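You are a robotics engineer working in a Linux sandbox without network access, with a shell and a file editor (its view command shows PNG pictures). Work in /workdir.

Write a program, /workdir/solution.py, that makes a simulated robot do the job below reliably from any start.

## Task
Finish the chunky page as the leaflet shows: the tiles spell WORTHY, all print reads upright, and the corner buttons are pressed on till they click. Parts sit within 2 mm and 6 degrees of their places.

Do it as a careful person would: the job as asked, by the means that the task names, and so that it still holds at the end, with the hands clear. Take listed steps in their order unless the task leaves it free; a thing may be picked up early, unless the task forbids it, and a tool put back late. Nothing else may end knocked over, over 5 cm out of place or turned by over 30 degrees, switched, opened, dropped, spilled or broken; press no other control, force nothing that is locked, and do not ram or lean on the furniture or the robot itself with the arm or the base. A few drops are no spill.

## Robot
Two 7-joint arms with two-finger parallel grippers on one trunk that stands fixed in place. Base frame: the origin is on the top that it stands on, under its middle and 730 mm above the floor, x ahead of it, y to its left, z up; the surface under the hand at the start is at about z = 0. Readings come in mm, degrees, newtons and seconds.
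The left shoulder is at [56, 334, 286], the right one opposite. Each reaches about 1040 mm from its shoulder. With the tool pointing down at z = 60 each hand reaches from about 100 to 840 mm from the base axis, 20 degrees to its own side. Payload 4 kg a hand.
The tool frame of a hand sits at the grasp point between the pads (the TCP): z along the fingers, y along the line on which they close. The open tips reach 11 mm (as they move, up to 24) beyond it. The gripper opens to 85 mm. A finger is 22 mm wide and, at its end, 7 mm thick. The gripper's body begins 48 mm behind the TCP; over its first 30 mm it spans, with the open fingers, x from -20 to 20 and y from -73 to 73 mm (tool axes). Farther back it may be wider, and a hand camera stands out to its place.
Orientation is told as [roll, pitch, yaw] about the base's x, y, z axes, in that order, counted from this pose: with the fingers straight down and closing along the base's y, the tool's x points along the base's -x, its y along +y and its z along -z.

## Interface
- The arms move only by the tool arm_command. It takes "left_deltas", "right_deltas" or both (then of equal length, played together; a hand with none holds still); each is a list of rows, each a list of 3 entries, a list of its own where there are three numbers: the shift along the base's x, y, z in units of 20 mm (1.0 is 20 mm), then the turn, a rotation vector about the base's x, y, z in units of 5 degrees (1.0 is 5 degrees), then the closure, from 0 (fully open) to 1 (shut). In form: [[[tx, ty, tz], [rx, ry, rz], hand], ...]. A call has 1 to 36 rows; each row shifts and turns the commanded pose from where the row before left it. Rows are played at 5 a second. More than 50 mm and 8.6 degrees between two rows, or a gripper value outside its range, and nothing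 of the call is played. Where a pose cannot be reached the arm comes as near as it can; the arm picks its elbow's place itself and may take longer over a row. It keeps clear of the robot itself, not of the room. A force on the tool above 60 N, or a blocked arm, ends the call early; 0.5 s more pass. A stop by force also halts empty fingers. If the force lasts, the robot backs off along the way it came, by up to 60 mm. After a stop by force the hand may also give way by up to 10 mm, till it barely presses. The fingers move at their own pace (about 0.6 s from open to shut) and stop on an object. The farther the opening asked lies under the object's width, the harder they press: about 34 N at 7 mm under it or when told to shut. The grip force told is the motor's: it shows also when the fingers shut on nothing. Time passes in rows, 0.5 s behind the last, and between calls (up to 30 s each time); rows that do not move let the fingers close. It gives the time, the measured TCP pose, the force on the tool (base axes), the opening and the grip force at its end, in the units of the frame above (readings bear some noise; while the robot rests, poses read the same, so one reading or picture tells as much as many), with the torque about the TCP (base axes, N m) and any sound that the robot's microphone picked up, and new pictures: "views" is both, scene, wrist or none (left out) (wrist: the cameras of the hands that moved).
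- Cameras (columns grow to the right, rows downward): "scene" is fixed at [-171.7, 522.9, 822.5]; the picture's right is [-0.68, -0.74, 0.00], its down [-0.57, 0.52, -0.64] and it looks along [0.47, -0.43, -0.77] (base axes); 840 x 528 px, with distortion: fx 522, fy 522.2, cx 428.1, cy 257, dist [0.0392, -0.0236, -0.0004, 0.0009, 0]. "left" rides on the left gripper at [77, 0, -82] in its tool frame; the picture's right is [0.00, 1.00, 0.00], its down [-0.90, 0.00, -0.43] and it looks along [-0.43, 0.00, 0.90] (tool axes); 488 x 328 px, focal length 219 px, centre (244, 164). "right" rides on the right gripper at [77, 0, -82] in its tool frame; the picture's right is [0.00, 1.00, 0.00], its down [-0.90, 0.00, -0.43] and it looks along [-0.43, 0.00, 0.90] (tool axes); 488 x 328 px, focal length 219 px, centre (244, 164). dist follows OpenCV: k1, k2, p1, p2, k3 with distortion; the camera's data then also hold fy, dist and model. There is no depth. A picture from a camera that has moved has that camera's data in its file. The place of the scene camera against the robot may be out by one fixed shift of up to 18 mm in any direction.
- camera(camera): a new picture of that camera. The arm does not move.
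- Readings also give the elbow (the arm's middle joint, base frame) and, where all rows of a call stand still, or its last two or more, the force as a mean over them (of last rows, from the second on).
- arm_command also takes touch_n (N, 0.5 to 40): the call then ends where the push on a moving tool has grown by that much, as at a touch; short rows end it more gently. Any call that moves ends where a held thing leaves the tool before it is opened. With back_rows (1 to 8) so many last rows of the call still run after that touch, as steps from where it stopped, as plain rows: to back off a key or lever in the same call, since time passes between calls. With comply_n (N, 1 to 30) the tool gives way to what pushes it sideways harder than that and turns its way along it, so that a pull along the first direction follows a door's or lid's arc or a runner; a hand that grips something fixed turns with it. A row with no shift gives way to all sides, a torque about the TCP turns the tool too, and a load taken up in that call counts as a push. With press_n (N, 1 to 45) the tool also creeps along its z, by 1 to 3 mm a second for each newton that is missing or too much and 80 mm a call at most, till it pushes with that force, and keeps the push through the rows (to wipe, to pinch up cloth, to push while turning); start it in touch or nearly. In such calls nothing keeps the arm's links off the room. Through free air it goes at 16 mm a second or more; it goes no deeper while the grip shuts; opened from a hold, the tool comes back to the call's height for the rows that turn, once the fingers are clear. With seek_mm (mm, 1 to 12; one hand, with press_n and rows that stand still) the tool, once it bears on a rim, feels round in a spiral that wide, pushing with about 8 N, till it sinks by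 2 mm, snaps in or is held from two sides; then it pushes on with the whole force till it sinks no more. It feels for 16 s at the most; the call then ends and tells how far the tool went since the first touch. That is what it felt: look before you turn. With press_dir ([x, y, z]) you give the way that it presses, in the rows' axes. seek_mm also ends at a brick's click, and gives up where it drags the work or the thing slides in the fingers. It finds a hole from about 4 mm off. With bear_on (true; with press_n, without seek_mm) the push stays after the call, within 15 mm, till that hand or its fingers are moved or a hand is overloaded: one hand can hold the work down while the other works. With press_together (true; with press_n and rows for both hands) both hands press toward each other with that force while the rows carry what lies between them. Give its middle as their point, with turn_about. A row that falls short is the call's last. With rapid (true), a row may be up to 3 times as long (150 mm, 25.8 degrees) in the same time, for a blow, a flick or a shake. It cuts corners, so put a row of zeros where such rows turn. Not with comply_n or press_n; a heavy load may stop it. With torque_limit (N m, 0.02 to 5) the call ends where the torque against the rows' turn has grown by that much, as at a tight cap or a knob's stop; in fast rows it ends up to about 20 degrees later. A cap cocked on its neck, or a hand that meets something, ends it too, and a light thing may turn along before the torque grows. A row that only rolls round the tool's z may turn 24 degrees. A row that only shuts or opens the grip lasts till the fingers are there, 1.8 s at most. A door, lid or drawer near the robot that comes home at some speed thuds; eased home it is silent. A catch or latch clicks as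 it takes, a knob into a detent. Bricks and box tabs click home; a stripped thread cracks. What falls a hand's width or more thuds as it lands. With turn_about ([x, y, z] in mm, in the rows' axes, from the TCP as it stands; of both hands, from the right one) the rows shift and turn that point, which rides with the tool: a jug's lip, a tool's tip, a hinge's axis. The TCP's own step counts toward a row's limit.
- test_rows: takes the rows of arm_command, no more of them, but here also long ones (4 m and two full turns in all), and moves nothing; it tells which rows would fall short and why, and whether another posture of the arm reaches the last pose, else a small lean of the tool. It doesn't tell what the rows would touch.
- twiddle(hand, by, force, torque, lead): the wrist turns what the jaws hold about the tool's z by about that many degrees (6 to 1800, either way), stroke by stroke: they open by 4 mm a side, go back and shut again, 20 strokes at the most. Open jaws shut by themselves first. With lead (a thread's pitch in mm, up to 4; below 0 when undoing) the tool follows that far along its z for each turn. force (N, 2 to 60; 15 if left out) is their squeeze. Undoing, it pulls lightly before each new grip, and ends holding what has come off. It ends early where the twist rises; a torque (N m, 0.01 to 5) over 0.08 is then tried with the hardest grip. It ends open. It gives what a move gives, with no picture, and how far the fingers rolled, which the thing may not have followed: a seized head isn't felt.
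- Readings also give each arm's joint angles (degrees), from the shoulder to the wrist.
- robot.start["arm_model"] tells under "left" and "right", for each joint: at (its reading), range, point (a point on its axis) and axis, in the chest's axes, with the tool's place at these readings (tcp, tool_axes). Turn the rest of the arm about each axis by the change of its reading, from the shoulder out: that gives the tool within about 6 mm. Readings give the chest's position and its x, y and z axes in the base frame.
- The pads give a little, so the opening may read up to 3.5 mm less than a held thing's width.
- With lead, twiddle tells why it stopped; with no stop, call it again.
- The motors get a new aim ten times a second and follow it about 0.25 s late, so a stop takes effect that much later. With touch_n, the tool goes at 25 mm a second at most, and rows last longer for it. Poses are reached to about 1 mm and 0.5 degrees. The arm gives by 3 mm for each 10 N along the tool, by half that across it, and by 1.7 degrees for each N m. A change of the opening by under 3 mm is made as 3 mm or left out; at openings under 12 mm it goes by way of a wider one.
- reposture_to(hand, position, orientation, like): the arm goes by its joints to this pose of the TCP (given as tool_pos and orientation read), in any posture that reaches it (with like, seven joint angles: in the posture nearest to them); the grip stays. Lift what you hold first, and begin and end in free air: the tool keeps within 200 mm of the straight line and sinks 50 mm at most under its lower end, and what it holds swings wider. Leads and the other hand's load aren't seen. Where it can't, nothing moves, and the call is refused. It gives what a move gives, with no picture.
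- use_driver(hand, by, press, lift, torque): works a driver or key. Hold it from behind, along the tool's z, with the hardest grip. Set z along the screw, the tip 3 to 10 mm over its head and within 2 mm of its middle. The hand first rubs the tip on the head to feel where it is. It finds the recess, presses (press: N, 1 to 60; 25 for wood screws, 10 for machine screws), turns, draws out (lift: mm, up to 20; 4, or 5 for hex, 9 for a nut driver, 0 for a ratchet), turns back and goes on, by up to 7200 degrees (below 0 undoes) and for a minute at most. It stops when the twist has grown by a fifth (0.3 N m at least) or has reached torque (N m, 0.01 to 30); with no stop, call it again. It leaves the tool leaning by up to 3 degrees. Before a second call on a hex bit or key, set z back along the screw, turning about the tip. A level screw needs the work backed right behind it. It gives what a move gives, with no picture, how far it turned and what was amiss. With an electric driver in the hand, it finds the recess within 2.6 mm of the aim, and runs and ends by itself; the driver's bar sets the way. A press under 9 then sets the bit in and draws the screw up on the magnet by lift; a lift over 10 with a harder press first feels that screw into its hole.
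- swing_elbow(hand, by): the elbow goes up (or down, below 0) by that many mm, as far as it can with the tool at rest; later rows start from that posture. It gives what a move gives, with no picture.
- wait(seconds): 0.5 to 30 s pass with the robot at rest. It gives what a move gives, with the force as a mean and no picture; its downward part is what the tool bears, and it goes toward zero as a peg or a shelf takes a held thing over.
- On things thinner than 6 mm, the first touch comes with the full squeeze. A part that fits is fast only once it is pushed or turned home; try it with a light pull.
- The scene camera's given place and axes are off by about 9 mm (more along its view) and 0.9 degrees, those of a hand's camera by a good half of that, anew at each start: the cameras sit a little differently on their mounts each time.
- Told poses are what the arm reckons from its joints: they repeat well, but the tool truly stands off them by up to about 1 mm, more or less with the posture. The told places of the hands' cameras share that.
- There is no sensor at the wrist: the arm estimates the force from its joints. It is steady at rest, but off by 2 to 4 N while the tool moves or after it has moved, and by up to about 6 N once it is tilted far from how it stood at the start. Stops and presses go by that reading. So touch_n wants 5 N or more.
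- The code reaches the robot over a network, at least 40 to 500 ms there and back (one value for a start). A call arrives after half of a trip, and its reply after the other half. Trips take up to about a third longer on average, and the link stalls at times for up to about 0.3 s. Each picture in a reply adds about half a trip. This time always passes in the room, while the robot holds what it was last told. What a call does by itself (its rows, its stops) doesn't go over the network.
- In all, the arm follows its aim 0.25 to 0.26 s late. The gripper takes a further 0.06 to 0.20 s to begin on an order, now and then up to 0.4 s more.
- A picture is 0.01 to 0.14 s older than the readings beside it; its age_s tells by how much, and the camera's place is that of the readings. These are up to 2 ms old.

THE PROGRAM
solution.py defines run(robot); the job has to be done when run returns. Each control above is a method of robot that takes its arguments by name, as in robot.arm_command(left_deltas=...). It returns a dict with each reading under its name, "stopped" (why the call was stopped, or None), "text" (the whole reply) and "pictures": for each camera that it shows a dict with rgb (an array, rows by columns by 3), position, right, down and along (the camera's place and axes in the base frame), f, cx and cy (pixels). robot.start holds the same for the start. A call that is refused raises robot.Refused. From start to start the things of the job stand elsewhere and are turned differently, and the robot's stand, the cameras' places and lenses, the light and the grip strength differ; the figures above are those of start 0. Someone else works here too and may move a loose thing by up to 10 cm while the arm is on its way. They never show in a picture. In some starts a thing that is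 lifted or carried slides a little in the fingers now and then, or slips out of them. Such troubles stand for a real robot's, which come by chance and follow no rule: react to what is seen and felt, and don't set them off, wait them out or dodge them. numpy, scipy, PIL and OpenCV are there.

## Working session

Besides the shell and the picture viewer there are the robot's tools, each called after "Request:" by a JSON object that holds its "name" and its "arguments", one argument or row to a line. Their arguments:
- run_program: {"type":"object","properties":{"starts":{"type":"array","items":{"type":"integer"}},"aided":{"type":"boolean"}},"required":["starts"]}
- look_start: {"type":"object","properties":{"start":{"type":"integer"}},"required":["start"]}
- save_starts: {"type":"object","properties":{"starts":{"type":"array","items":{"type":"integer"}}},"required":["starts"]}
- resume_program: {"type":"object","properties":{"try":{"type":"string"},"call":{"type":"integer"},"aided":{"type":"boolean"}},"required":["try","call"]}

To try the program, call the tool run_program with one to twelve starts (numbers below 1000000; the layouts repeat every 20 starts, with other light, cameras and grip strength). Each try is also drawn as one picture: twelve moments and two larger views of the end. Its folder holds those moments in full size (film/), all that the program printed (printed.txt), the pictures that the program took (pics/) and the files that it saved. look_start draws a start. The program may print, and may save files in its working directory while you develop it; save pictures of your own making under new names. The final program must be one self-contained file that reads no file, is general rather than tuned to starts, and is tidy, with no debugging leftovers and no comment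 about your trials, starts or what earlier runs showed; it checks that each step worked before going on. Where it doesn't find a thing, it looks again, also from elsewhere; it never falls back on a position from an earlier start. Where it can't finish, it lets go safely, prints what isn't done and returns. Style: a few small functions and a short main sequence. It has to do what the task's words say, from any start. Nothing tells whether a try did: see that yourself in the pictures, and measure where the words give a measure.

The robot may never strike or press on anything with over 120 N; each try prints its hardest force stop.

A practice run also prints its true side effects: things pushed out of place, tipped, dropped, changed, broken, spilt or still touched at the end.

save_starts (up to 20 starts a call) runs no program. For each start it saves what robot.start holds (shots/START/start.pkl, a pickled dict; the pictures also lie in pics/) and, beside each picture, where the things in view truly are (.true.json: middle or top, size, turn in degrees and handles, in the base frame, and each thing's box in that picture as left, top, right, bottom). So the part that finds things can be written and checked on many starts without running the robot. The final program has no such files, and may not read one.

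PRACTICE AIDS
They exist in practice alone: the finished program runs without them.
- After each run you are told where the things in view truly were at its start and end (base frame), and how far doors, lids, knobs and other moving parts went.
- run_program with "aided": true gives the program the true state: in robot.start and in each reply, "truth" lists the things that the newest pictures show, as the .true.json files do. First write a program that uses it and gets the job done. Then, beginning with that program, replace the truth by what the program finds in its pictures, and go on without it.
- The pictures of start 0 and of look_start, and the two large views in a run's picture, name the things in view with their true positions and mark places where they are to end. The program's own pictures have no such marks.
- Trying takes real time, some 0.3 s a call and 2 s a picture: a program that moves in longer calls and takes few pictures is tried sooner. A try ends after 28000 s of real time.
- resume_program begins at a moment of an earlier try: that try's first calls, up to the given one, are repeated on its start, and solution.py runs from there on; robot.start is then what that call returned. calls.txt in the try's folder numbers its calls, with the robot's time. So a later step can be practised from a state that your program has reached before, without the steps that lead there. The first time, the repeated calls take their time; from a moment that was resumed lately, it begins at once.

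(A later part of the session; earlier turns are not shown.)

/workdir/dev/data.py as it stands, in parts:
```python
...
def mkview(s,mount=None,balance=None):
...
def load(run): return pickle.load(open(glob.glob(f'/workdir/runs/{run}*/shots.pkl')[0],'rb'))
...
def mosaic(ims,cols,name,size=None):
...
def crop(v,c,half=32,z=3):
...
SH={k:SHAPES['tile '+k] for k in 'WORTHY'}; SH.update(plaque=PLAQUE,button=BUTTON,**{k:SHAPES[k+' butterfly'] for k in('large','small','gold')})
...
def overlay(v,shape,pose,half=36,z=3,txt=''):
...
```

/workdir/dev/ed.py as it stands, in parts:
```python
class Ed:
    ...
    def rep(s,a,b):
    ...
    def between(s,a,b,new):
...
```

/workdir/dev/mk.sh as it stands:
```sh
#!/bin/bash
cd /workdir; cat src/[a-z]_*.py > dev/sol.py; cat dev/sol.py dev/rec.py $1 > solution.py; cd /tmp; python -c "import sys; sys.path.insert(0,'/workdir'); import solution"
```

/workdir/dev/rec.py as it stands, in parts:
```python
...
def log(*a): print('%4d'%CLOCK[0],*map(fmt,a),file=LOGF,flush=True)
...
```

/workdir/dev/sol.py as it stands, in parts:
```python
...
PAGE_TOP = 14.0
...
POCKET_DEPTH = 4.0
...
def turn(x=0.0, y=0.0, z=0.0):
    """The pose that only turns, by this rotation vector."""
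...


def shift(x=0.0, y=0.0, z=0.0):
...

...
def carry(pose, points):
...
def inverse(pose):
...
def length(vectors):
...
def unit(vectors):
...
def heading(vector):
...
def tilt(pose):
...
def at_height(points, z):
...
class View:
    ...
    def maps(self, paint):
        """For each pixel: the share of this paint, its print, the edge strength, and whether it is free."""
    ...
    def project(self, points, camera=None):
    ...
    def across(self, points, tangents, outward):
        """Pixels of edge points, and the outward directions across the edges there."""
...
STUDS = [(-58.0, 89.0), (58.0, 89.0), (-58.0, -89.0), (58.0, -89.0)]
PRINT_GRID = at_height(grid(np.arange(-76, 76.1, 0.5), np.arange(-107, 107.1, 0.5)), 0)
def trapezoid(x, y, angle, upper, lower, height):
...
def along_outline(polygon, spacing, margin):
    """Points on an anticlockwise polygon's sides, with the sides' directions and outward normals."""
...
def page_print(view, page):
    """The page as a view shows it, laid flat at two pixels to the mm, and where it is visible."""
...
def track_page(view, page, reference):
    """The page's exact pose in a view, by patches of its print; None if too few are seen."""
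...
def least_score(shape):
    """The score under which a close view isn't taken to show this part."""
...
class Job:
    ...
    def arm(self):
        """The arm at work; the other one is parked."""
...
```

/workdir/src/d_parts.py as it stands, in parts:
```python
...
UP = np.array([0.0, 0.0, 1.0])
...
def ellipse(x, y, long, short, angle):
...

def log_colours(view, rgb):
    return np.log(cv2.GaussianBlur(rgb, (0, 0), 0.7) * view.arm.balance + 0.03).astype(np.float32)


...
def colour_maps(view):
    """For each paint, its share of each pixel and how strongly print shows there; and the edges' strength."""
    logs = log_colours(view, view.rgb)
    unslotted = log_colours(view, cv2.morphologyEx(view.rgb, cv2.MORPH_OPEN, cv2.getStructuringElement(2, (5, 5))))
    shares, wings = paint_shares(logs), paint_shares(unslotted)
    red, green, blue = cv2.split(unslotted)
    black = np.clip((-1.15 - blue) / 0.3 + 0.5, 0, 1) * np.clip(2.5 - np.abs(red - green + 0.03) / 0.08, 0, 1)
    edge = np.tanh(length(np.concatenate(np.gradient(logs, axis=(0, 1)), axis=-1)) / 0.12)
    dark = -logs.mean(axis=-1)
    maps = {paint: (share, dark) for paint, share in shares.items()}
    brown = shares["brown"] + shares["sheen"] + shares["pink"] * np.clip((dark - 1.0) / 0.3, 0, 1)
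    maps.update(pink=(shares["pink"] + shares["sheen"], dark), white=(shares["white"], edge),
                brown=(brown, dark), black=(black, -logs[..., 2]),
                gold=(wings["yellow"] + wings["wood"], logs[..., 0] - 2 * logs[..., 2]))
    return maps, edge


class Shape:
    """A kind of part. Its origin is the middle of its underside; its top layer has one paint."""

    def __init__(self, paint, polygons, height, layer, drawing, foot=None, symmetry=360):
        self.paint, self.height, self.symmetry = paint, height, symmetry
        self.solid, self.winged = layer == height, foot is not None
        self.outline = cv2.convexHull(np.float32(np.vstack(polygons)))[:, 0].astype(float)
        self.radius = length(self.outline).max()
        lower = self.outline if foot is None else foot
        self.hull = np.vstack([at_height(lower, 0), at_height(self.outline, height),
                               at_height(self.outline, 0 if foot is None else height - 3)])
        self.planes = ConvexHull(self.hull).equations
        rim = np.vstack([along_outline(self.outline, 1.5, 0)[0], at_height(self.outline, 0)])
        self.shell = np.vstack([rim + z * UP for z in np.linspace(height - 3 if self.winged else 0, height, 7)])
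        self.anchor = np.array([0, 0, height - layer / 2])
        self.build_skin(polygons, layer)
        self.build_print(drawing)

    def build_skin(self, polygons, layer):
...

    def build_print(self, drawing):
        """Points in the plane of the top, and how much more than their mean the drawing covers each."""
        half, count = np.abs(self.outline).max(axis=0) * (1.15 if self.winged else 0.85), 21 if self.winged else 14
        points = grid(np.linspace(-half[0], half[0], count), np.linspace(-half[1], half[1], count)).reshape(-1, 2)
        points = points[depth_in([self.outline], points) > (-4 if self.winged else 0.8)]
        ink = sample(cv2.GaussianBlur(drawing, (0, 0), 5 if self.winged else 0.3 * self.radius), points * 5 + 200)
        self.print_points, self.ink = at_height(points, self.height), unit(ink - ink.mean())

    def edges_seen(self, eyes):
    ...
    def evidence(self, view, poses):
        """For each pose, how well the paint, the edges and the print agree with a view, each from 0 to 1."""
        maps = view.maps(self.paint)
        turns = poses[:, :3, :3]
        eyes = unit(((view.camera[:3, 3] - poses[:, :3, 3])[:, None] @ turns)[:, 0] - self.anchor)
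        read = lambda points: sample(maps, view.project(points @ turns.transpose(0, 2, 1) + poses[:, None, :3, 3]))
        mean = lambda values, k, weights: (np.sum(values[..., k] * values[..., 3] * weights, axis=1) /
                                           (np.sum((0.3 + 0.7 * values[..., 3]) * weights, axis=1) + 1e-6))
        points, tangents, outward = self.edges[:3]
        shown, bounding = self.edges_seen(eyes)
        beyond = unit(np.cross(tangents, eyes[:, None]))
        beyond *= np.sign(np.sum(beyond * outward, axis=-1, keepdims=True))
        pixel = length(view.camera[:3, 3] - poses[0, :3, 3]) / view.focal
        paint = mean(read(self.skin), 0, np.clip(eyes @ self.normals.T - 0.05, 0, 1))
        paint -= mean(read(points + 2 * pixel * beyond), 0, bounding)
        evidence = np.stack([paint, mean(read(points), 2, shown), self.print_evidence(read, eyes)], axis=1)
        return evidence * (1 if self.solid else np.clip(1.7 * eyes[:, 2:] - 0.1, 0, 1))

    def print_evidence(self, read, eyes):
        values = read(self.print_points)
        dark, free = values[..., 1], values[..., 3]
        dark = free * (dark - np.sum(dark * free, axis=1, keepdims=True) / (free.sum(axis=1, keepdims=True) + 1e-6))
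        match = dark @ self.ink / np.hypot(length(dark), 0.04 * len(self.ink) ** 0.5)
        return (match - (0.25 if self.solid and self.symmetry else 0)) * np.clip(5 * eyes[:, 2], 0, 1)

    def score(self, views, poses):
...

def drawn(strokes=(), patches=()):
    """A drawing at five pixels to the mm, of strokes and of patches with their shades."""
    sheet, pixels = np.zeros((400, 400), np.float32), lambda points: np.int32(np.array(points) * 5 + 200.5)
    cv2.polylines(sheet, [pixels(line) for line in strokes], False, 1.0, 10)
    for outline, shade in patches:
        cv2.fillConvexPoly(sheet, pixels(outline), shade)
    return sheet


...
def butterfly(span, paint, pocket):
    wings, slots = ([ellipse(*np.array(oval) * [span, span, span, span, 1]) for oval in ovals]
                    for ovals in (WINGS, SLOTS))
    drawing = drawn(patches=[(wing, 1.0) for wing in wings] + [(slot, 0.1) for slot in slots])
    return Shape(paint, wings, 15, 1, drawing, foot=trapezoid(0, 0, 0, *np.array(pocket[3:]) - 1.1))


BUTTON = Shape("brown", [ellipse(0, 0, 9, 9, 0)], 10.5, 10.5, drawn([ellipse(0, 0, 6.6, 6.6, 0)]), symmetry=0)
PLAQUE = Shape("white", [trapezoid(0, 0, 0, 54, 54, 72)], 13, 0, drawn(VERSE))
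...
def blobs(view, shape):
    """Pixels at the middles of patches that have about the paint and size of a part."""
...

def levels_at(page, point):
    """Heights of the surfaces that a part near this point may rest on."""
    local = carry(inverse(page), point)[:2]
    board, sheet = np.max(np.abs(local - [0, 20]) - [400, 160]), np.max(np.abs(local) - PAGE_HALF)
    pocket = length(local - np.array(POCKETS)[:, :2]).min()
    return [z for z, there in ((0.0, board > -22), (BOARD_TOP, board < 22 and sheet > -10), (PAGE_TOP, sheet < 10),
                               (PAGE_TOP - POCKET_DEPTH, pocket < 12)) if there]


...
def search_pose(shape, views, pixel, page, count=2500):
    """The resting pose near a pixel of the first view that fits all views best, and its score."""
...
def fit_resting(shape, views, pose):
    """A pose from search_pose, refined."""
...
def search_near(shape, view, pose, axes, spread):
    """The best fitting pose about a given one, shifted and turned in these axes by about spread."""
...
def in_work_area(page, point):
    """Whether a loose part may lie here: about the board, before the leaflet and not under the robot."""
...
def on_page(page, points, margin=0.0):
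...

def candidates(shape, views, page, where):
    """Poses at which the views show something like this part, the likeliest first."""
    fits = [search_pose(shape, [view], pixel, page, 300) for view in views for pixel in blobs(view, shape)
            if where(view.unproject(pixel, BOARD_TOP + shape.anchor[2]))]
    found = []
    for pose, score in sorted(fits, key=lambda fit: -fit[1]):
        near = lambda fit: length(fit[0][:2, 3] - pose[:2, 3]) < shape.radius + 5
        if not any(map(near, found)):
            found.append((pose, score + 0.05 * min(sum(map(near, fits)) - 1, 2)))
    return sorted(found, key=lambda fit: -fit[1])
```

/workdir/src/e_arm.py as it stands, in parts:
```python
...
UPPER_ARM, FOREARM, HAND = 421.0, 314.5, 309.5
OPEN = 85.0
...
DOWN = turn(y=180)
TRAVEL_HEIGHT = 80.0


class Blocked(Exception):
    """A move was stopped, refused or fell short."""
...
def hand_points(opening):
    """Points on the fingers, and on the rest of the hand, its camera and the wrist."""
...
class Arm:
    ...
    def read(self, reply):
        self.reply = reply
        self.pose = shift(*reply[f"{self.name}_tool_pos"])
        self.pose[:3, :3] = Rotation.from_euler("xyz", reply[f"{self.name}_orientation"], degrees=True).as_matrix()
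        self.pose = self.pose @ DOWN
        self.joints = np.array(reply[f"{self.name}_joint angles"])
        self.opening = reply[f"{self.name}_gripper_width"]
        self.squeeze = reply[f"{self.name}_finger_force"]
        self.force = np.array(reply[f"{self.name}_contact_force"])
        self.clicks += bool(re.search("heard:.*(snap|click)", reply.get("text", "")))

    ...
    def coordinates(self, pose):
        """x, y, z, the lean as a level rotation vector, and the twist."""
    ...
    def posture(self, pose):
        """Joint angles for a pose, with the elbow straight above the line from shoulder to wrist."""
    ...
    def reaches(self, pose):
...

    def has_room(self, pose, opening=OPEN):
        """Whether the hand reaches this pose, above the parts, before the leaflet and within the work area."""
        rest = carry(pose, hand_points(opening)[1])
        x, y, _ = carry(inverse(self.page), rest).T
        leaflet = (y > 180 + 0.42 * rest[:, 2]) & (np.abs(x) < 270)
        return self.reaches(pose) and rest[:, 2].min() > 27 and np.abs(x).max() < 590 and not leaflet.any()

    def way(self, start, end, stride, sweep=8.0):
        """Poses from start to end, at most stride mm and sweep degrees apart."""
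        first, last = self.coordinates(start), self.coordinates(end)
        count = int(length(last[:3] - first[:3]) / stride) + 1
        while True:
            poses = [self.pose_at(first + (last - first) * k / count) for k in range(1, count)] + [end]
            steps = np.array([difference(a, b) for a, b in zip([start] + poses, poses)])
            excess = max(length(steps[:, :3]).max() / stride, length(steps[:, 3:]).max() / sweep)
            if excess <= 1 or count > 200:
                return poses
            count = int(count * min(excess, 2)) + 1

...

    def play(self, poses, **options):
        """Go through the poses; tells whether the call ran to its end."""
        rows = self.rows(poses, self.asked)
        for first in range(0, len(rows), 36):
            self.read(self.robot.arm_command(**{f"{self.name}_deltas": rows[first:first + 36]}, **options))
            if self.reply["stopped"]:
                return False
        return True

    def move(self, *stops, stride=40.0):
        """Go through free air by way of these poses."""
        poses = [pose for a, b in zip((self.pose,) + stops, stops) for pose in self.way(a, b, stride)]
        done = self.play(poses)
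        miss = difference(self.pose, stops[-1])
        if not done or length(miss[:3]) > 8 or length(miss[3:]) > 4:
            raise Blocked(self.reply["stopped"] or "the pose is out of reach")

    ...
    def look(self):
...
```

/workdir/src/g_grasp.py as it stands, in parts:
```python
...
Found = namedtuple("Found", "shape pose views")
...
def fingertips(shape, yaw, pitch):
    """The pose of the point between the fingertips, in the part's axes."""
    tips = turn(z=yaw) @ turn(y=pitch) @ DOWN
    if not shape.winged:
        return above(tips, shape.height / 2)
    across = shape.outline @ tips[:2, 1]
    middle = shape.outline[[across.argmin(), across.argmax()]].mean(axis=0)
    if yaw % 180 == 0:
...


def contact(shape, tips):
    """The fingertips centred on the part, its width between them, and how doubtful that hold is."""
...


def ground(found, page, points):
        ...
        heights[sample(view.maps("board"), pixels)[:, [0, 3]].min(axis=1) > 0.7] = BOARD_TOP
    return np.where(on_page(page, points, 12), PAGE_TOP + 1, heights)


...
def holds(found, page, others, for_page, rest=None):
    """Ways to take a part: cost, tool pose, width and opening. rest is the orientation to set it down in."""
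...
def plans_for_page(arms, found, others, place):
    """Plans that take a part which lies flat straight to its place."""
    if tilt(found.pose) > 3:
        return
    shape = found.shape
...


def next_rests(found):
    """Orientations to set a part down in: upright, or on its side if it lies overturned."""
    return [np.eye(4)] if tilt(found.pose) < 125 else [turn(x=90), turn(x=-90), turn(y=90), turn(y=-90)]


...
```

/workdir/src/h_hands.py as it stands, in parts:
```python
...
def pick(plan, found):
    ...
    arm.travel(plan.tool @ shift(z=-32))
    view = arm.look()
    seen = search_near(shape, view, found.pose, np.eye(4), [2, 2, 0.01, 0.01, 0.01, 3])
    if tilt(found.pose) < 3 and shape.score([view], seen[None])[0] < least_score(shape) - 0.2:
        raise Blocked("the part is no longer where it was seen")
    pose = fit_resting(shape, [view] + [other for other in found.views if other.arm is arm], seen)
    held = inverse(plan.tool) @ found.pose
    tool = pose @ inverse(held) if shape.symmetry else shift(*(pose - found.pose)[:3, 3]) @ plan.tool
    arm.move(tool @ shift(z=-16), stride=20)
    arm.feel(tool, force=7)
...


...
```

View /workdir/runs/014_start26/film.png

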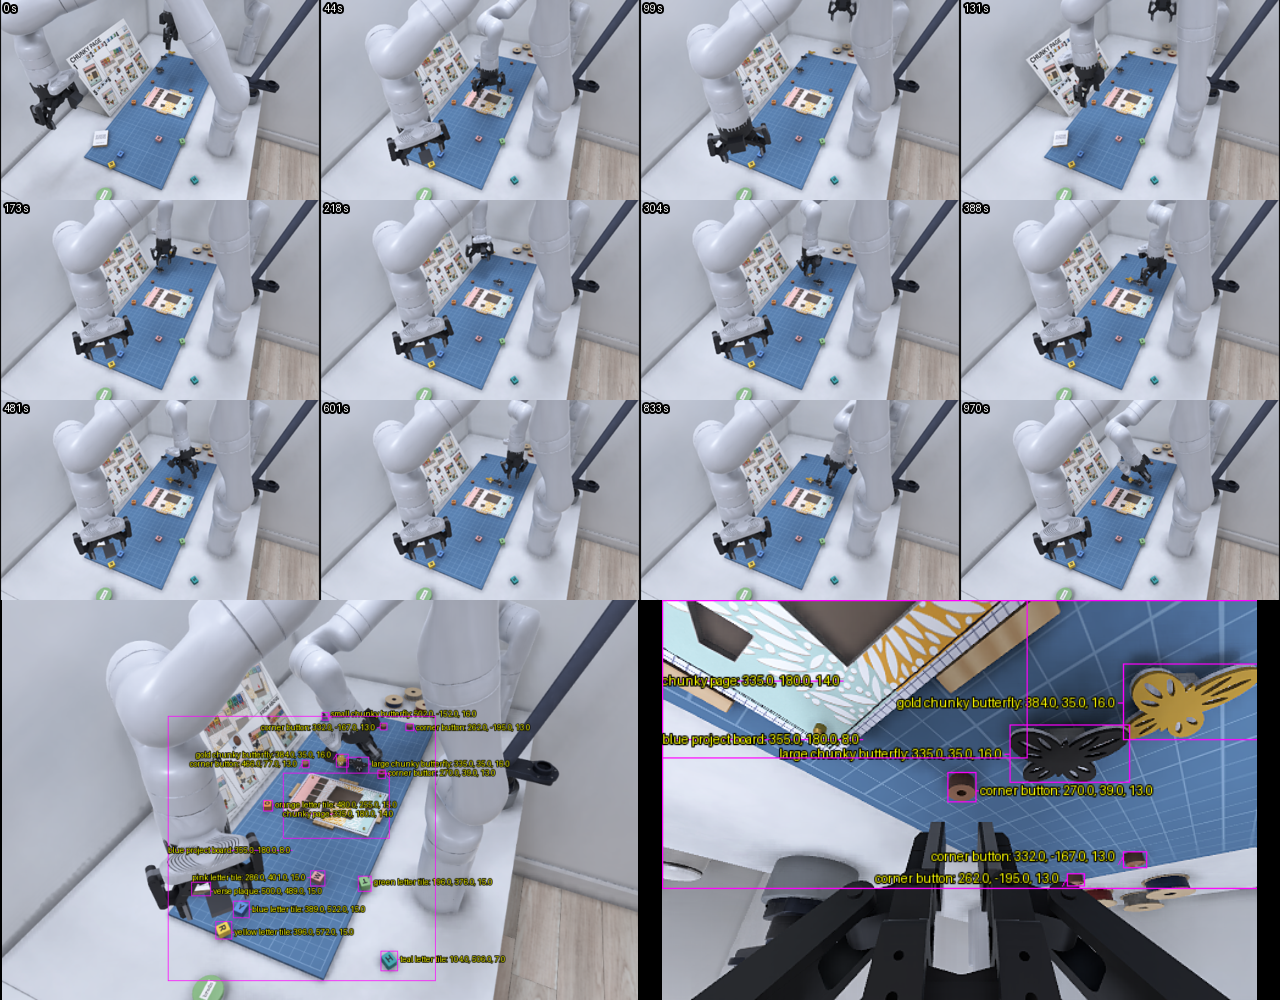

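```bash
cd /workdir; cp solution.py dev/topple_full.py; cat > solution.py <<'EOF'
def run(robot):
    s=robot.start
    for k in s:
        if k.startswith('right'): print(k,s[k])
    print([k for k in s]); print(s['text'][:300])
EOF
grep -n "wall" -r shots/0/pics/*.json start0/pics/*.json 2>/dev/null | head -3 | cut -c1-200
```

```text
(no output)
```

Request:
{"name": "resume_program", "arguments": {
  "try": "runs/014_start19",
  "call": 130
}}

```text
start 19: the program ran to its end; ended at 285 s after 0 calls; force stops 0; side effects: cp small is still touched; picture: runs/015_start19/film.png
truly, at the start (base frame, mm): pink letter tile middle [291.0, 184.0, 15.0], turned -13.0 degrees; orange letter tile middle [486.0, 76.0, 15.0], turned -160.0 degrees; yellow letter tile middle [333.0, 398.0, 15.0], turned -85.0 degrees; green letter tile middle [209.0, 318.0, 15.0], turned -103.0 degrees; blue letter tile middle [462.0, 328.0, 15.0], turned 178.0 degrees; verse plaque middle [358.0, 321.0, 15.0], turned -90.0 degrees; large chunky butterfly middle [382.0, -115.0, 16.0], turned 47.0 degrees; small chunky butterfly middle [403.0, -226.0, 16.0], turned -108.0 degrees; gold chunky butterfly middle [450.0, -364.0, 16.0], turned 147.0 degrees; corner button middle [481.0, 11.0, 13.0], turned 178.0 degrees; corner button middle [390.0, -338.0, 13.0], turned 163.0 degrees; corner button middle [273.0, -245.0, 13.0], turned -17.0 degrees; corner button middle [242.0, -325.0, 13.0], turned 81.0 degrees; page leaflet middle [631.0, 75.0, 133.0], turned -89.0 degrees; chunky page middle [335.0, 30.0, 14.0], turned -90.0 degrees; blue project board middle [355.0, 30.0, 8.0], turned -90.0 degrees
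truly, at the end (base frame, mm): pink letter tile middle [291.0, 184.0, 15.0], turned -13.0 degrees; orange letter tile middle [486.0, 76.0, 15.0], turned -160.0 degrees; yellow letter tile middle [333.0, 398.0, 15.0], turned -85.0 degrees; green letter tile middle [209.0, 318.0, 15.0], turned -103.0 degrees; blue letter tile middle [462.0, 328.0, 15.0], turned 178.0 degrees; verse plaque middle [358.0, 321.0, 15.0], turned -90.0 degrees; large chunky butterfly middle [271.0, -84.0, 16.0], turned 129.0 degrees; small chunky butterfly middle [349.0, -154.0, 65.0], turned -57.0 degrees; gold chunky butterfly middle [450.0, -364.0, 16.0], turned 147.0 degrees; corner button middle [481.0, 11.0, 13.0], turned 178.0 degrees; corner button middle [390.0, -338.0, 13.0], turned 163.0 degrees; corner button middle [273.0, -245.0, 13.0], turned -17.0 degrees; corner button middle [242.0, -325.0, 13.0], turned 81.0 degrees; blue project board middle [355.0, 30.0, 8.0], turned -90.0 degrees; chunky page middle [335.0, 30.0, 14.0], turned -90.0 degrees; shut green tin middle [357.0, 525.0, 11.0], turned -85.0 degrees
right_tool_pos [352.1, -172.2, 79.3]
right_orientation [7.1, 46.7, -69.3]
right_contact_force [0.7, 3.2, 0.0]
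right_wrist_torque [-0.26, 0.01, 0.21]
right_gripper_width 28.0
right_finger_force 5.2
right_joint angles [-35.3, 48.4, -33.9, 126.2, -37.1, 33.5, 150.2]
right_elbow [311.1, -515.9, 568.0]
right joints allow a turn about the tool's z of [360.0, -140.0]
['stopped', 'text', 'clock', 'left_tool_pos', 'left_orientation', 'left_contact_force', 'left_wrist_torque', 'left_gripper_width', 'left_finger_force', 'left_joint angles', 'left_elbow', 'right_tool_pos', 'right_orientation', 'right_contact_force', 'right_wrist_torque', 'right_gripper_width', 'right_finger_force', 'right_joint angles', 'right_elbow', "right joints allow a turn about the tool's z of", 'the right upper arm leant on something, up to 151 N', 'chest position', 'chest axes', 'hardest press of base, trunk or arm so far', 'stops so far', 'stopped in row 13 (right hand)', 'pictures', 'arm_model']
clock: 285.1
left_tool_pos: [330.3, 520.6, 230.0]
left_orientation: [-0.1, -0.2, -54.6]
left_contact_force: [0.5, -0.4, -0.1]
left_wrist_torque: [0.1, 0.21, -0.11]
left_gripper_width: 85.1
left_finger_force: 0.2
left_joint angles: [-15.6, 8.5, 22.9, 113.3, -4.0, 59.1, -85.0]
left_elbow: [119.9, 352.
```

Request:
{"name": "resume_program", "arguments": {
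  "try": "runs/014_start26",
  "call": 90
}}

```text
start 26: the program ran to its end; ended at 195 s after 0 calls; force stops 0; side effects: cp large is still touched; picture: runs/016_start26/film.png
truly, at the start (base frame, mm): pink letter tile middle [286.0, 401.0, 15.0], turned -95.0 degrees; orange letter tile middle [480.0, 255.0, 15.0], turned 25.0 degrees; yellow letter tile middle [396.0, 572.0, 15.0], turned 144.0 degrees; green letter tile middle [196.0, 376.0, 15.0], turned 38.0 degrees; teal letter tile middle [104.0, 506.0, 7.0], turned 56.0 degrees; blue letter tile middle [389.0, 522.0, 15.0], turned 178.0 degrees; verse plaque middle [500.0, 489.0, 15.0], turned -150.0 degrees; large chunky butterfly middle [471.0, -28.0, 16.0], turned -50.0 degrees; small chunky butterfly middle [502.0, -152.0, 16.0], turned 40.0 degrees; gold chunky butterfly middle [479.0, -217.0, 16.0], turned -179.0 degrees; corner button middle [466.0, 77.0, 13.0], turned -101.0 degrees; corner button middle [332.0, -167.0, 13.0], turned 179.0 degrees; corner button middle [262.0, -195.0, 13.0], turned -46.0 degrees; corner button middle [262.0, 64.0, 13.0], turned 43.0 degrees; chunky page middle [335.0, 180.0, 14.0], turned -90.0 degrees; blue project board middle [355.0, 180.0, 8.0], turned -90.0 degrees
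truly, at the end (base frame, mm): pink letter tile middle [286.0, 401.0, 15.0], turned -95.0 degrees; orange letter tile middle [480.0, 255.0, 15.0], turned 25.0 degrees; yellow letter tile middle [396.0, 572.0, 15.0], turned 144.0 degrees; green letter tile middle [196.0, 376.0, 15.0], turned 38.0 degrees; teal letter tile middle [104.0, 506.0, 7.0], turned 56.0 degrees; blue letter tile middle [389.0, 522.0, 15.0], turned 178.0 degrees; verse plaque middle [500.0, 489.0, 15.0], turned -150.0 degrees; large chunky butterfly middle [369.0, 34.0, 67.0], turned -47.0 degrees; small chunky butterfly middle [502.0, -152.0, 16.0], turned 40.0 degrees; corner button middle [466.0, 77.0, 13.0], turned -101.0 degrees; corner button middle [332.0, -167.0, 13.0], turned 179.0 degrees; corner button middle [262.0, -195.0, 13.0], turned -46.0 degrees; corner button middle [262.0, 64.0, 13.0], turned 43.0 degrees; blue project board middle [355.0, 180.0, 8.0], turned -90.0 degrees; chunky page middle [335.0, 180.0, 14.0], turned -90.0 degrees; shut green tin middle [357.0, 675.0, 11.0], turned -85.0 degrees
right_tool_pos [376.1, 18.2, 82.9]
right_orientation [7.8, 40.3, -57.5]
right_contact_force [0.2, -1.9, -1.6]
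right_wrist_torque [0.42, -0.36, -0.16]
right_gripper_width 37.9
right_finger_force 5.0
right_joint angles [-4.9, 50.7, -41.2, 111.2, -24.0, 25.9, 117.8]
right_elbow [381.0, -364.9, 555.9]
right joints allow a turn about the tool's z of [330.0, -140.0]
['stopped', 'text', 'clock', 'left_tool_pos', 'left_orientation', 'left_contact_force', 'left_wrist_torque', 'left_gripper_width', 'left_finger_force', 'left_joint angles', 'left_elbow', 'right_tool_pos', 'right_orientation', 'right_contact_force', 'right_wrist_torque', 'right_gripper_width', 'right_finger_force', 'right_joint angles', 'right_elbow', "right joints allow a turn about the tool's z of", 'the right upper arm leant on something, up to 49 N', 'chest position', 'chest axes', 'hardest press of base, trunk or arm so far', 'stops so far', 'stopped in row 18 (right hand)', 'pictures', 'arm_model']
clock: 195.2
left_tool_pos: [329.4, 630.5, 230.2]
left_orientation: [-0.1, -0.3, -41.8]
left_contact_force: [0.3, 2.0, 1.1]
left_wrist_torque: [-0.2, 0.01, 0.08]
left_gripper_width: 85.2
left_finger_force: 0.0
left_joint angles: [-37.1, 17.5, 15.0, 100.9, -5.4, 62.3, -84.3]
left_elbow: [159.0, 412.2
```

```bash
cd /workdir/dev; python - <<'EOF'
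from data import *
ims=[]
for run,c in(('014_start19',[271,-84,16]),('014_start26',[276,37,13])):
    for s in load(run)['shots']:
        if s['tag'].startswith('look ') or run[-2:]=='19' and s['tag']=='_x': ims.append(crop(mkview(s),c,50 if run[-2:]=='19' else 25,4 if run[-2:]=='19' else 8)[0])
D=load('014_start19')
for i in (20,23,27):
    s=D['shots'][i]; print(i,s['tag'],[(t['name'],t['centre'],t['tilt']) for t in s['truth'] if 'butterfly' in t['name']])
print(len(ims)); mosaic(ims[:3]+[i[100:300,100:300] for i in ims[3:3]],3,'/workdir/pics/h.png')
EOF
python - <<'EOF'
import json,glob
P=set();T={}
for f in glob.glob('/workdir/shots/*/pics/*.true.json'):
    J=json.load(open(f)); J=J if isinstance(J,list) else J.get('things',J)
    for t in J:
        if t['name']=='chunky page': P.add(tuple(t['centre'][:2]))
        elif 'foot_top_z' in t: T[t['name']]=max(T.get(t['name'],0),t['foot_top_z'][1])
print(sorted(P)); print(T)
EOF
```

```text
20 inspect [('large chunky butterfly', [271.0, -84.0, 16.0], 180), ('small chunky butterfly', [403.0, -226.0, 16.0], 0), ('gold chunky butterfly', [450.0, -364.0, 16.0], 0)]
23 inspect [('large chunky butterfly', [271.0, -84.0, 16.0], 180), ('small chunky butterfly', [344.0, -145.0, 17.0], 43), ('gold chunky butterfly', [450.0, -364.0, 16.0], 0)]
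27 inspect [('large chunky butterfly', [271.0, -84.0, 16.0], 180), ('small chunky butterfly', [339.0, -141.0, 16.0], 0), ('gold chunky butterfly', [344.0, -139.0, 33.0], 46)]
6
[(285.0, -20.0), (285.0, 180.0), (335.0, -70.0), (335.0, 30.0), (335.0, 80.0), (335.0, 130.0), (335.0, 180.0)]
{'pink letter tile': 23.0, 'orange letter tile': 22.0, 'yellow letter tile': 22.0, 'green letter tile': 27.0, 'teal letter tile': 27.0, 'blue letter tile': 22.0, 'verse plaque': 29.0, 'large chunky butterfly': 23.0, 'small chunky butterfly': 30.0, 'gold chunky butterfly': 32.0, 'corner button': 19.0, 'page leaflet': 265.0, 'blue project board': 15.0, 'shut green tin': 21.0, 'shut orange tin': 21.0}
```

View /workdir/pics/h.png

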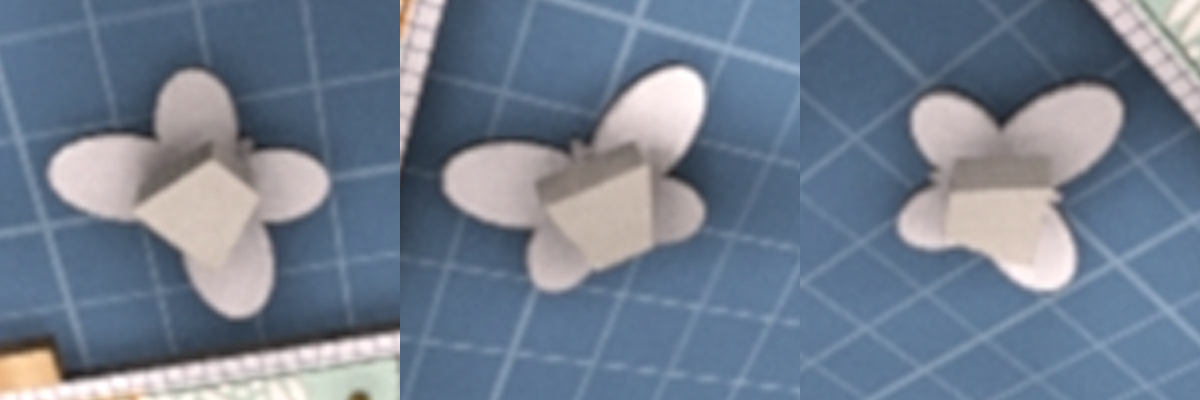

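```bash
cd /workdir/dev && python - <<'EOF'
from ed import Ed
d=Ed('d_parts.py')
d.rep('''    maps.update(pink=(shares["pink"] + shares["sheen"], dark), white=(shares["white"], edge),
''','''    pale = np.clip(3 - np.ptp(logs, axis=-1) / 0.09, 0, 1) * np.clip((1.45 - dark) / 0.3, 0, 1)
    maps.update(pink=(shares["pink"] + shares["sheen"], dark), white=(shares["white"], edge), pale=(pale, logs[..., 0]),
''')
d.rep("def __init__(self, paint, polygons, height, layer, drawing, foot=None, symmetry=360):","def __init__(self, paint, polygons, height, layer, drawing, foot=None, symmetry=360, underside=None):")
d.rep('''        rim = np.vstack([along_outline(self.outline, 1.5, 0)[0], at_height(self.outline, 0)])
        self.shell = np.vstack([rim + z * UP for z in np.linspace(height - 3 if self.winged else 0, height, 7)])
''','''        self.shell = walls(self.outline, height - 3 if self.winged else 0, height)
''')
d.rep("        self.build_print(drawing)\n","""        self.prints = [self.build_print(sheet, side) for sheet, side in ((drawing, 1), (underside, -1))
                       if sheet is not None]
""")
d.between("    def build_print(","        half, count",'''    def build_print(self, drawing, side):
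        """Points on the top (side 1) or underside (-1), and how much more than their mean the drawing covers each."""
''')
d.rep("        self.print_points, self.ink = at_height(points, self.height), unit(ink - ink.mean())\n","        return at_height(points, max(side, 0) * self.height), unit(ink - ink.mean()), side\n")
d.rep("        evidence = np.stack([paint, mean(read(points), 2, shown), self.print_evidence(read, eyes)], axis=1)\n","""        printed = sum(self.print_match(read(spots), ink) * np.clip(5 * side * eyes[:, 2], 0, 1)
                      for spots, ink, side in self.prints)
        evidence = np.stack([paint, mean(read(points), 2, shown), printed], axis=1)
""")
d.rep('''    def print_evidence(self, read, eyes):
        values = read(self.print_points)
''','''    def print_match(self, values, ink):
''')
d.rep('''        match = dark @ self.ink / np.hypot(length(dark), 0.04 * len(self.ink) ** 0.5)
        return (match - (0.25 if self.solid and self.symmetry else 0)) * np.clip(5 * eyes[:, 2], 0, 1)
''','''        return dark @ ink / np.hypot(length(dark), 0.04 * len(ink) ** 0.5) - 0.25 * (self.solid and self.symmetry > 0)
''')
d.rep("def log_colours(",'''def walls(outline, low, high):
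    rim = np.vstack([along_outline(outline, 1.5, 0)[0], at_height(outline, 0)])
    return np.vstack([rim + z * UP for z in np.linspace(low, high, 7)])


def log_colours(''')
d.rep("def drawn(",'''class Overturned(Shape):
    """A butterfly on its back: the pale backs of its wings, and on them the foot by which it is taken."""

    def __init__(self, wings, foot):
        super().__init__("pale", wings, 3, 1, drawn(patches=[(wing, 1.0) for wing in wings]), foot)
        self.hull = np.vstack([self.hull, at_height(foot, 15)])
        self.planes, self.shell = ConvexHull(self.hull).equations, walls(foot, 3, 15)


def drawn(''')
d.rep('''    return Shape(paint, wings, 15, 1, drawing, foot=trapezoid(0, 0, 0, *np.array(pocket[3:]) - 1.1))
''','''    foot = trapezoid(0, 0, 0, *np.array(pocket[3:]) - 1.1)
    shape = Shape(paint, wings, 15, 1, drawing, foot)
    shape.overturned = Overturned(wings, foot)
    return shape
''')
d.rep("drawn([ellipse(0, 0, 6.6, 6.6, 0)]), symmetry=0)","drawn([ellipse(0, 0, 6.6, 6.6, 0)]), symmetry=0,\n               underside=drawn(patches=[(ellipse(0, 0, 3.3, 3.3, 0), 1.0)]))")
d.rep("        self.solid, self.winged = layer == height, foot is not None\n","        self.solid, self.winged, self.overturned = layer == height, foot is not None, None\n")
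d.rep("                               (PAGE_TOP - POCKET_DEPTH, pocket < 12)) if there]","                               (PAGE_TOP - POCKET_DEPTH, pocket < 12), (PAGE_TOP + 10, sheet < 0)) if there]")
d.rep("def levels_at(",'''def new_on_page(view):
    """Pixels about which the page shows edges that its print doesn't have."""
    page = track_page(view, view.arm.page, view.arm.reference)
    if page is None:
        return np.zeros((0, 2))
    (flat, seen), (pattern, known) = page_print(view, page), view.arm.reference
    now, before = (length(np.stack(np.gradient(np.log(image + 0.05)), axis=-1)) for image in (flat, pattern))
    new = np.clip(now - cv2.dilate(before, np.ones((5, 5))), 0, 0.05) * (seen & known)
    new = cv2.GaussianBlur(new, (0, 0), 12)
    peaks = (new == cv2.dilate(new, np.ones((25, 25)))) & (new > 0.002)
    return view.project(carry(page, PRINT_GRID[peaks]))


def levels_at(''')
d.rep('''def candidates(shape, views, page, where):''','''def candidates(shape, views, page, where, seeds=blobs):''')
d.rep("for pixel in blobs(view, shape)\n","for pixel in seeds(view, shape)\n")
d.rep("def new_on_page(view):","def new_on_page(view, shape):")
d.rep("    return view.project(carry(page, PRINT_GRID[peaks]))\n","    return view.project(carry(page, PRINT_GRID[peaks]))\n")

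g=Ed('g_grasp.py')
g.between("    across = shape.outline @ tips","def contact",'''    across = shape.shell @ tips[:3, 1]
    x, y, _ = shape.shell[[across.argmin(), across.argmax()]].mean(axis=0)
    return shift(x if yaw % 180 else 0, y, shape.shell[:, 2].max() - 1.5) @ tips @ shift(z=5 if pitch else 3.5)


''')
g.rep("    return np.where(on_page(page, points, 12), PAGE_TOP + 1, heights)\n","""    at_stud = length(carry(inverse(page), points)[:, None, :2] - STUDS).min(axis=1) < 5
    heights = np.where(on_page(page, points, 12), PAGE_TOP + np.where(at_stud, 5, 1), heights)
    return np.maximum(heights, level + 3) if isinstance(found.shape, Overturned) else heights
""")
g.rep("    return [np.eye(4)] if tilt(found.pose) < 125 else [turn(x=90), turn(x=-90), turn(y=90), turn(y=-90)]\n","""    if tilt(found.pose) < 110 and not isinstance(found.shape, Overturned):
        return [np.eye(4)]
    return [turn(x=90), turn(x=-90), turn(y=90), turn(y=-90)]
""")
g.rep("    if tilt(found.pose) > 3:\n","    if tilt(found.pose) > 3 or isinstance(found.shape, Overturned):\n")

e=Ed('e_arm.py')
e.rep("TRAVEL_HEIGHT = 80.0\n","TRAVEL_HEIGHT = 80.0\nSIDE_WALL, BACK_WALL, ELBOW_RADIUS = 620.0, 345.0, 78.0\n")
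e.rep("""        self.opening = reply[""","""        self.elbow = np.array(reply[f"{self.name}_elbow"])
        self.opening = reply[""")
e.between("    def has_room(","    def way(",'''    def elbow_room(self, pose=None):
        """How far the elbow is from the side wall: now, or in the elbow-up posture of a pose."""
        elbow = self.elbow
        if pose is not None:
            swing, upper = self.posture(pose)[:2]
            elbow = self.shoulder + carry(turn(z=self.side * swing) @ turn(y=upper), UPPER_ARM * UP)
        return np.inf if self.page is None else SIDE_WALL - ELBOW_RADIUS - carry(inverse(self.page), elbow)[0]

    def has_room(self, pose, opening=OPEN):
        """Whether the hand reaches this pose, above the parts, before the leaflet and clear of the walls."""
        rest = carry(pose, hand_points(opening)[1])
        x, y, _ = carry(inverse(self.page), rest).T
        leaflet = (y > 180 + 0.42 * rest[:, 2]) & (np.abs(x) < 270)
        return (self.reaches(pose) and rest[:, 2].min() > 27 and not leaflet.any() and y.max() < BACK_WALL - 25
                and np.abs(x).max() < SIDE_WALL - 30 and self.elbow_room(pose) > 30 + tilt(pose @ DOWN))

''')
e.between("    def play(","    def move(",'''    def safe_rows(self, poses):
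        """How many poses can be played before the elbow, which swings as it likes, might near the wall."""
        poses = poses[:36]
        if self.page is None:
            return len(poses)
        steps = np.diff([self.coordinates(pose)[:5] for pose in [self.pose] + poses], axis=0)
        swing = np.cumsum(0.1 * length(steps[:, :3]) + 4 * length(steps[:, 3:]))
        swing += max(self.elbow_room(self.pose) - self.elbow_room(), 0)
        return int(np.sum(np.cumprod(np.array([self.elbow_room(pose) for pose in poses]) - swing > 12)))

    def play(self, poses, **options):
        """Go through the poses; tells whether the call ran to its end."""
        while poses:
            if self.safe_rows(poses) < len(poses[:36]) and self.elbow_room() < self.elbow_room(self.pose) - 15:
                with contextlib.suppress(self.robot.Refused):
                    self.read(self.robot.swing_elbow(hand=self.name, by=150))
            count = len(poses) if "press_n" in options else max(self.safe_rows(poses), 1)
            if self.elbow_room(poses[0]) < min(self.elbow_room(self.pose) - 1, 15):
                raise Blocked("the elbow would meet the wall")
            rows, poses = self.rows(poses[:count], self.asked), poses[count:]
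            self.read(self.robot.arm_command(**{f"{self.name}_deltas": rows}, **options))
            if self.reply["stopped"]:
                return False
        return True

''')
h=Ed('h_hands.py')
h.between("    view = arm.look()\n    seen = search_near","    held = inverse(plan.tool)",'''    view = arm.look()
    seen = search_near(shape, view, found.pose, np.eye(4), [2, 2, 0.01, 0.01, 0.01, 3])
    pose = found.pose
    if shape.score([view], seen[None])[0] > least_score(shape) - 0.2:
        pose = fit_resting(shape, [view] + [other for other in found.views if other.arm is arm], seen)
    elif tilt(found.pose) < 3 and tilt(plan.tool @ DOWN) < 20:
        raise Blocked("the part is no longer where it was seen")
''')
EOF
./mk.sh; cat > t24.py <<'EOF'
from data import *
import time
D=load('014_start19'); S=D['shots']; page=S[-1]['page']; ims=[]
ids=[i for i,s in enumerate(S) if s['tag'].startswith('look ')]; V=[mkview(S[i]) for i in ids]
for n in('large','gold','small'):
    o=SH[n].overturned
    print(n,[[(p[:2,3].round().tolist(),round(float(sc),2)) for p,sc in candidates(o,[v],page,lambda p:in_work_area(page,p))[:3]] for v in V])
o=SH['large'].overturned; p,sc=search_pose(o,V,V[0].project(np.array([271,-84,10.])),page); p=fit_resting(o,V,p); print(p[:3,3],heading(p[:,0]),tilt(p),sc)
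ims+=[overlay(v,o,p,40,3) for v in V]
for i in range(ids[-1]+1,len(S)):
    print(i,[(p[:2,3].round().tolist(),round(float(sc),2)) for p,sc in candidates(o,[mkview(S[i])],page,lambda p:in_work_area(page,p))[:2]],end=';')
f=Found(o,p,V); print([[round(h[0]) for h in holds(f,page,[],False,r)] for r in next_rests(f)])
D=load('014_start26'); S=D['shots']; page=S[-1]['page']
V=[mkview(s) for s in S if s['tag'].startswith('look ')]
p,sc=search_pose(BUTTON,V,V[0].project(np.array([276,37,13.])),page); p=fit_resting(BUTTON,V,p); print(p[:3,3],tilt(p),[BUTTON.score([v],p[None]) for v in V])
ims+=[overlay(v,BUTTON,p,20,6) for v in V[:1]]
f=Found(BUTTON,p,V); print([[round(h[0]) for h in holds(f,page,[],False,r)] for r in next_rests(f)])
D=load('012_start1'); s=D['shots'][1213]; v=mkview(s); print([(p[:3,3].round(),tilt(p),sc) for p,sc in candidates(BUTTON,[v],shift(335,400,14)@turn(z=-90),lambda p:length(p[:2]-[420,95])<30)])
mosaic(ims,4,'/workdir/pics/h.png')
EOF
OMP_NUM_THREADS=1 python t24.py
```

```text
large [[([270.0, -84.0], 2.29), ([517.0, 102.0], 0.7)], [([269.0, -85.0], 2.18), ([175.0, 64.0], 1.2), ([248.0, -487.0], 0.92)], [([271.0, -85.0], 2.27), ([506.0, 52.0], 0.85), ([418.0, -218.0], 0.54)]]
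gold [[([269.0, -89.0], 1.71), ([520.0, 106.0], 0.72)], [([275.0, -79.0], 1.7), ([176.0, 62.0], 1.29), ([275.0, -247.0], 0.84)], [([261.0, -76.0], 1.75), ([511.0, 40.0], 0.9), ([417.0, -221.0], 0.62)]]
small [[([266.0, -84.0], 1.7), ([516.0, 98.0], 0.88), ([123.0, 177.0], 0.72)], [([177.0, 60.0], 1.36), ([261.0, -87.0], 1.33), ([273.0, -248.0], 0.96)], [([279.0, -90.0], 1.58), ([320.0, -43.0], 1.1), ([505.0, 45.0], 1.01)]]
[270.02 -84.78   9.42] -49.52751885884675 0.1042954608992675 2.187964834054776
20 [([176.0, -242.0], 1.14)];21 [([393.0, -212.0], 0.58)];22 [];23 [];24 [([244.0, -237.0], 0.98), ([389.0, -330.0], 0.74)];25 [([199.0, 295.0], 1.17), ([297.0, 188.0], 1.03)];26 [([202.0, 348.0], 1.26), ([516.0, 363.0], 1.17)];27 [([499.0, -141.0], 1.09), ([194.0, -287.0], 1.07)];28 [([316.0, -92.0], 0.93), ([383.0, -322.0], 0.76)];[[66, 68, 75, 67, 68, 63, 78, 65, 44, 37, 54, 52, 67, 52, 42, 49, 31, 33, 36, 31, 41, 49, 32, 52, 64, 64, 44, 37, 78, 78, 69, 71, 64, 70, 77, 66, 75, 68, 68, 67, 78, 63, 37, 44, 65, 67, 52, 54, 49, 42, 52, 36, 33, 31, 49, 41, 31, 64, 52, 32, 37, 44, 64, 78, 78, 71, 69, 70, 64, 77], [71, 65, 60, 64, 63, 71, 73, 74, 82, 75, 59, 60, 37, 54, 54, 42, 45, 47, 34, 54, 54, 42, 59, 60, 37, 74, 82, 75, 71, 73, 64, 63, 64, 60, 71, 71, 60, 65, 63, 64, 73, 71, 75, 82, 74, 37, 60, 59, 42, 54, 54, 34, 47, 45, 42, 54, 54, 37, 60, 59, 75, 82, 74, 73, 71, 63, 64, 60, 64, 71], [34, 30, 26, 50, 65, 87, 78, 87, 64, 72, 66, 46, 38, 44, 35, 69, 79, 45, 50, 42, 50, 69, 76, 68, 84, 81, 61, 26, 30, 34, 65, 50, 87, 64, 87, 78, 66, 72, 38, 46, 35, 44, 69, 79, 50, 45, 50, 42, 76, 69, 84, 68, 61, 81], [27, 31, 34, 82, 61, 68, 84, 70, 76, 43, 50, 45, 50, 79, 61, 43, 35, 46, 38, 72, 66, 78, 87, 64, 87, 50, 65, 34, 31, 27, 61, 82, 84, 68, 76, 70, 50, 43, 50, 45, 79, 61, 35, 43,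 38, 46, 66, 72, 64, 87, 78, 87, 65, 50]]
[276.74  37.14  18.92] 179.98244829121177 [array([2.13]), array([2.2]), array([2.12])]
[[70, 58, 33, 33, 58, 70], [33, 58, 70, 70, 58, 33], [33, 58, 70, 70, 58, 33], [70, 58, 33, 33, 58, 70]]
[(array([426.,  94.,  18.]), np.float64(98.53668091831081), np.float64(1.4737394152529455))]
```

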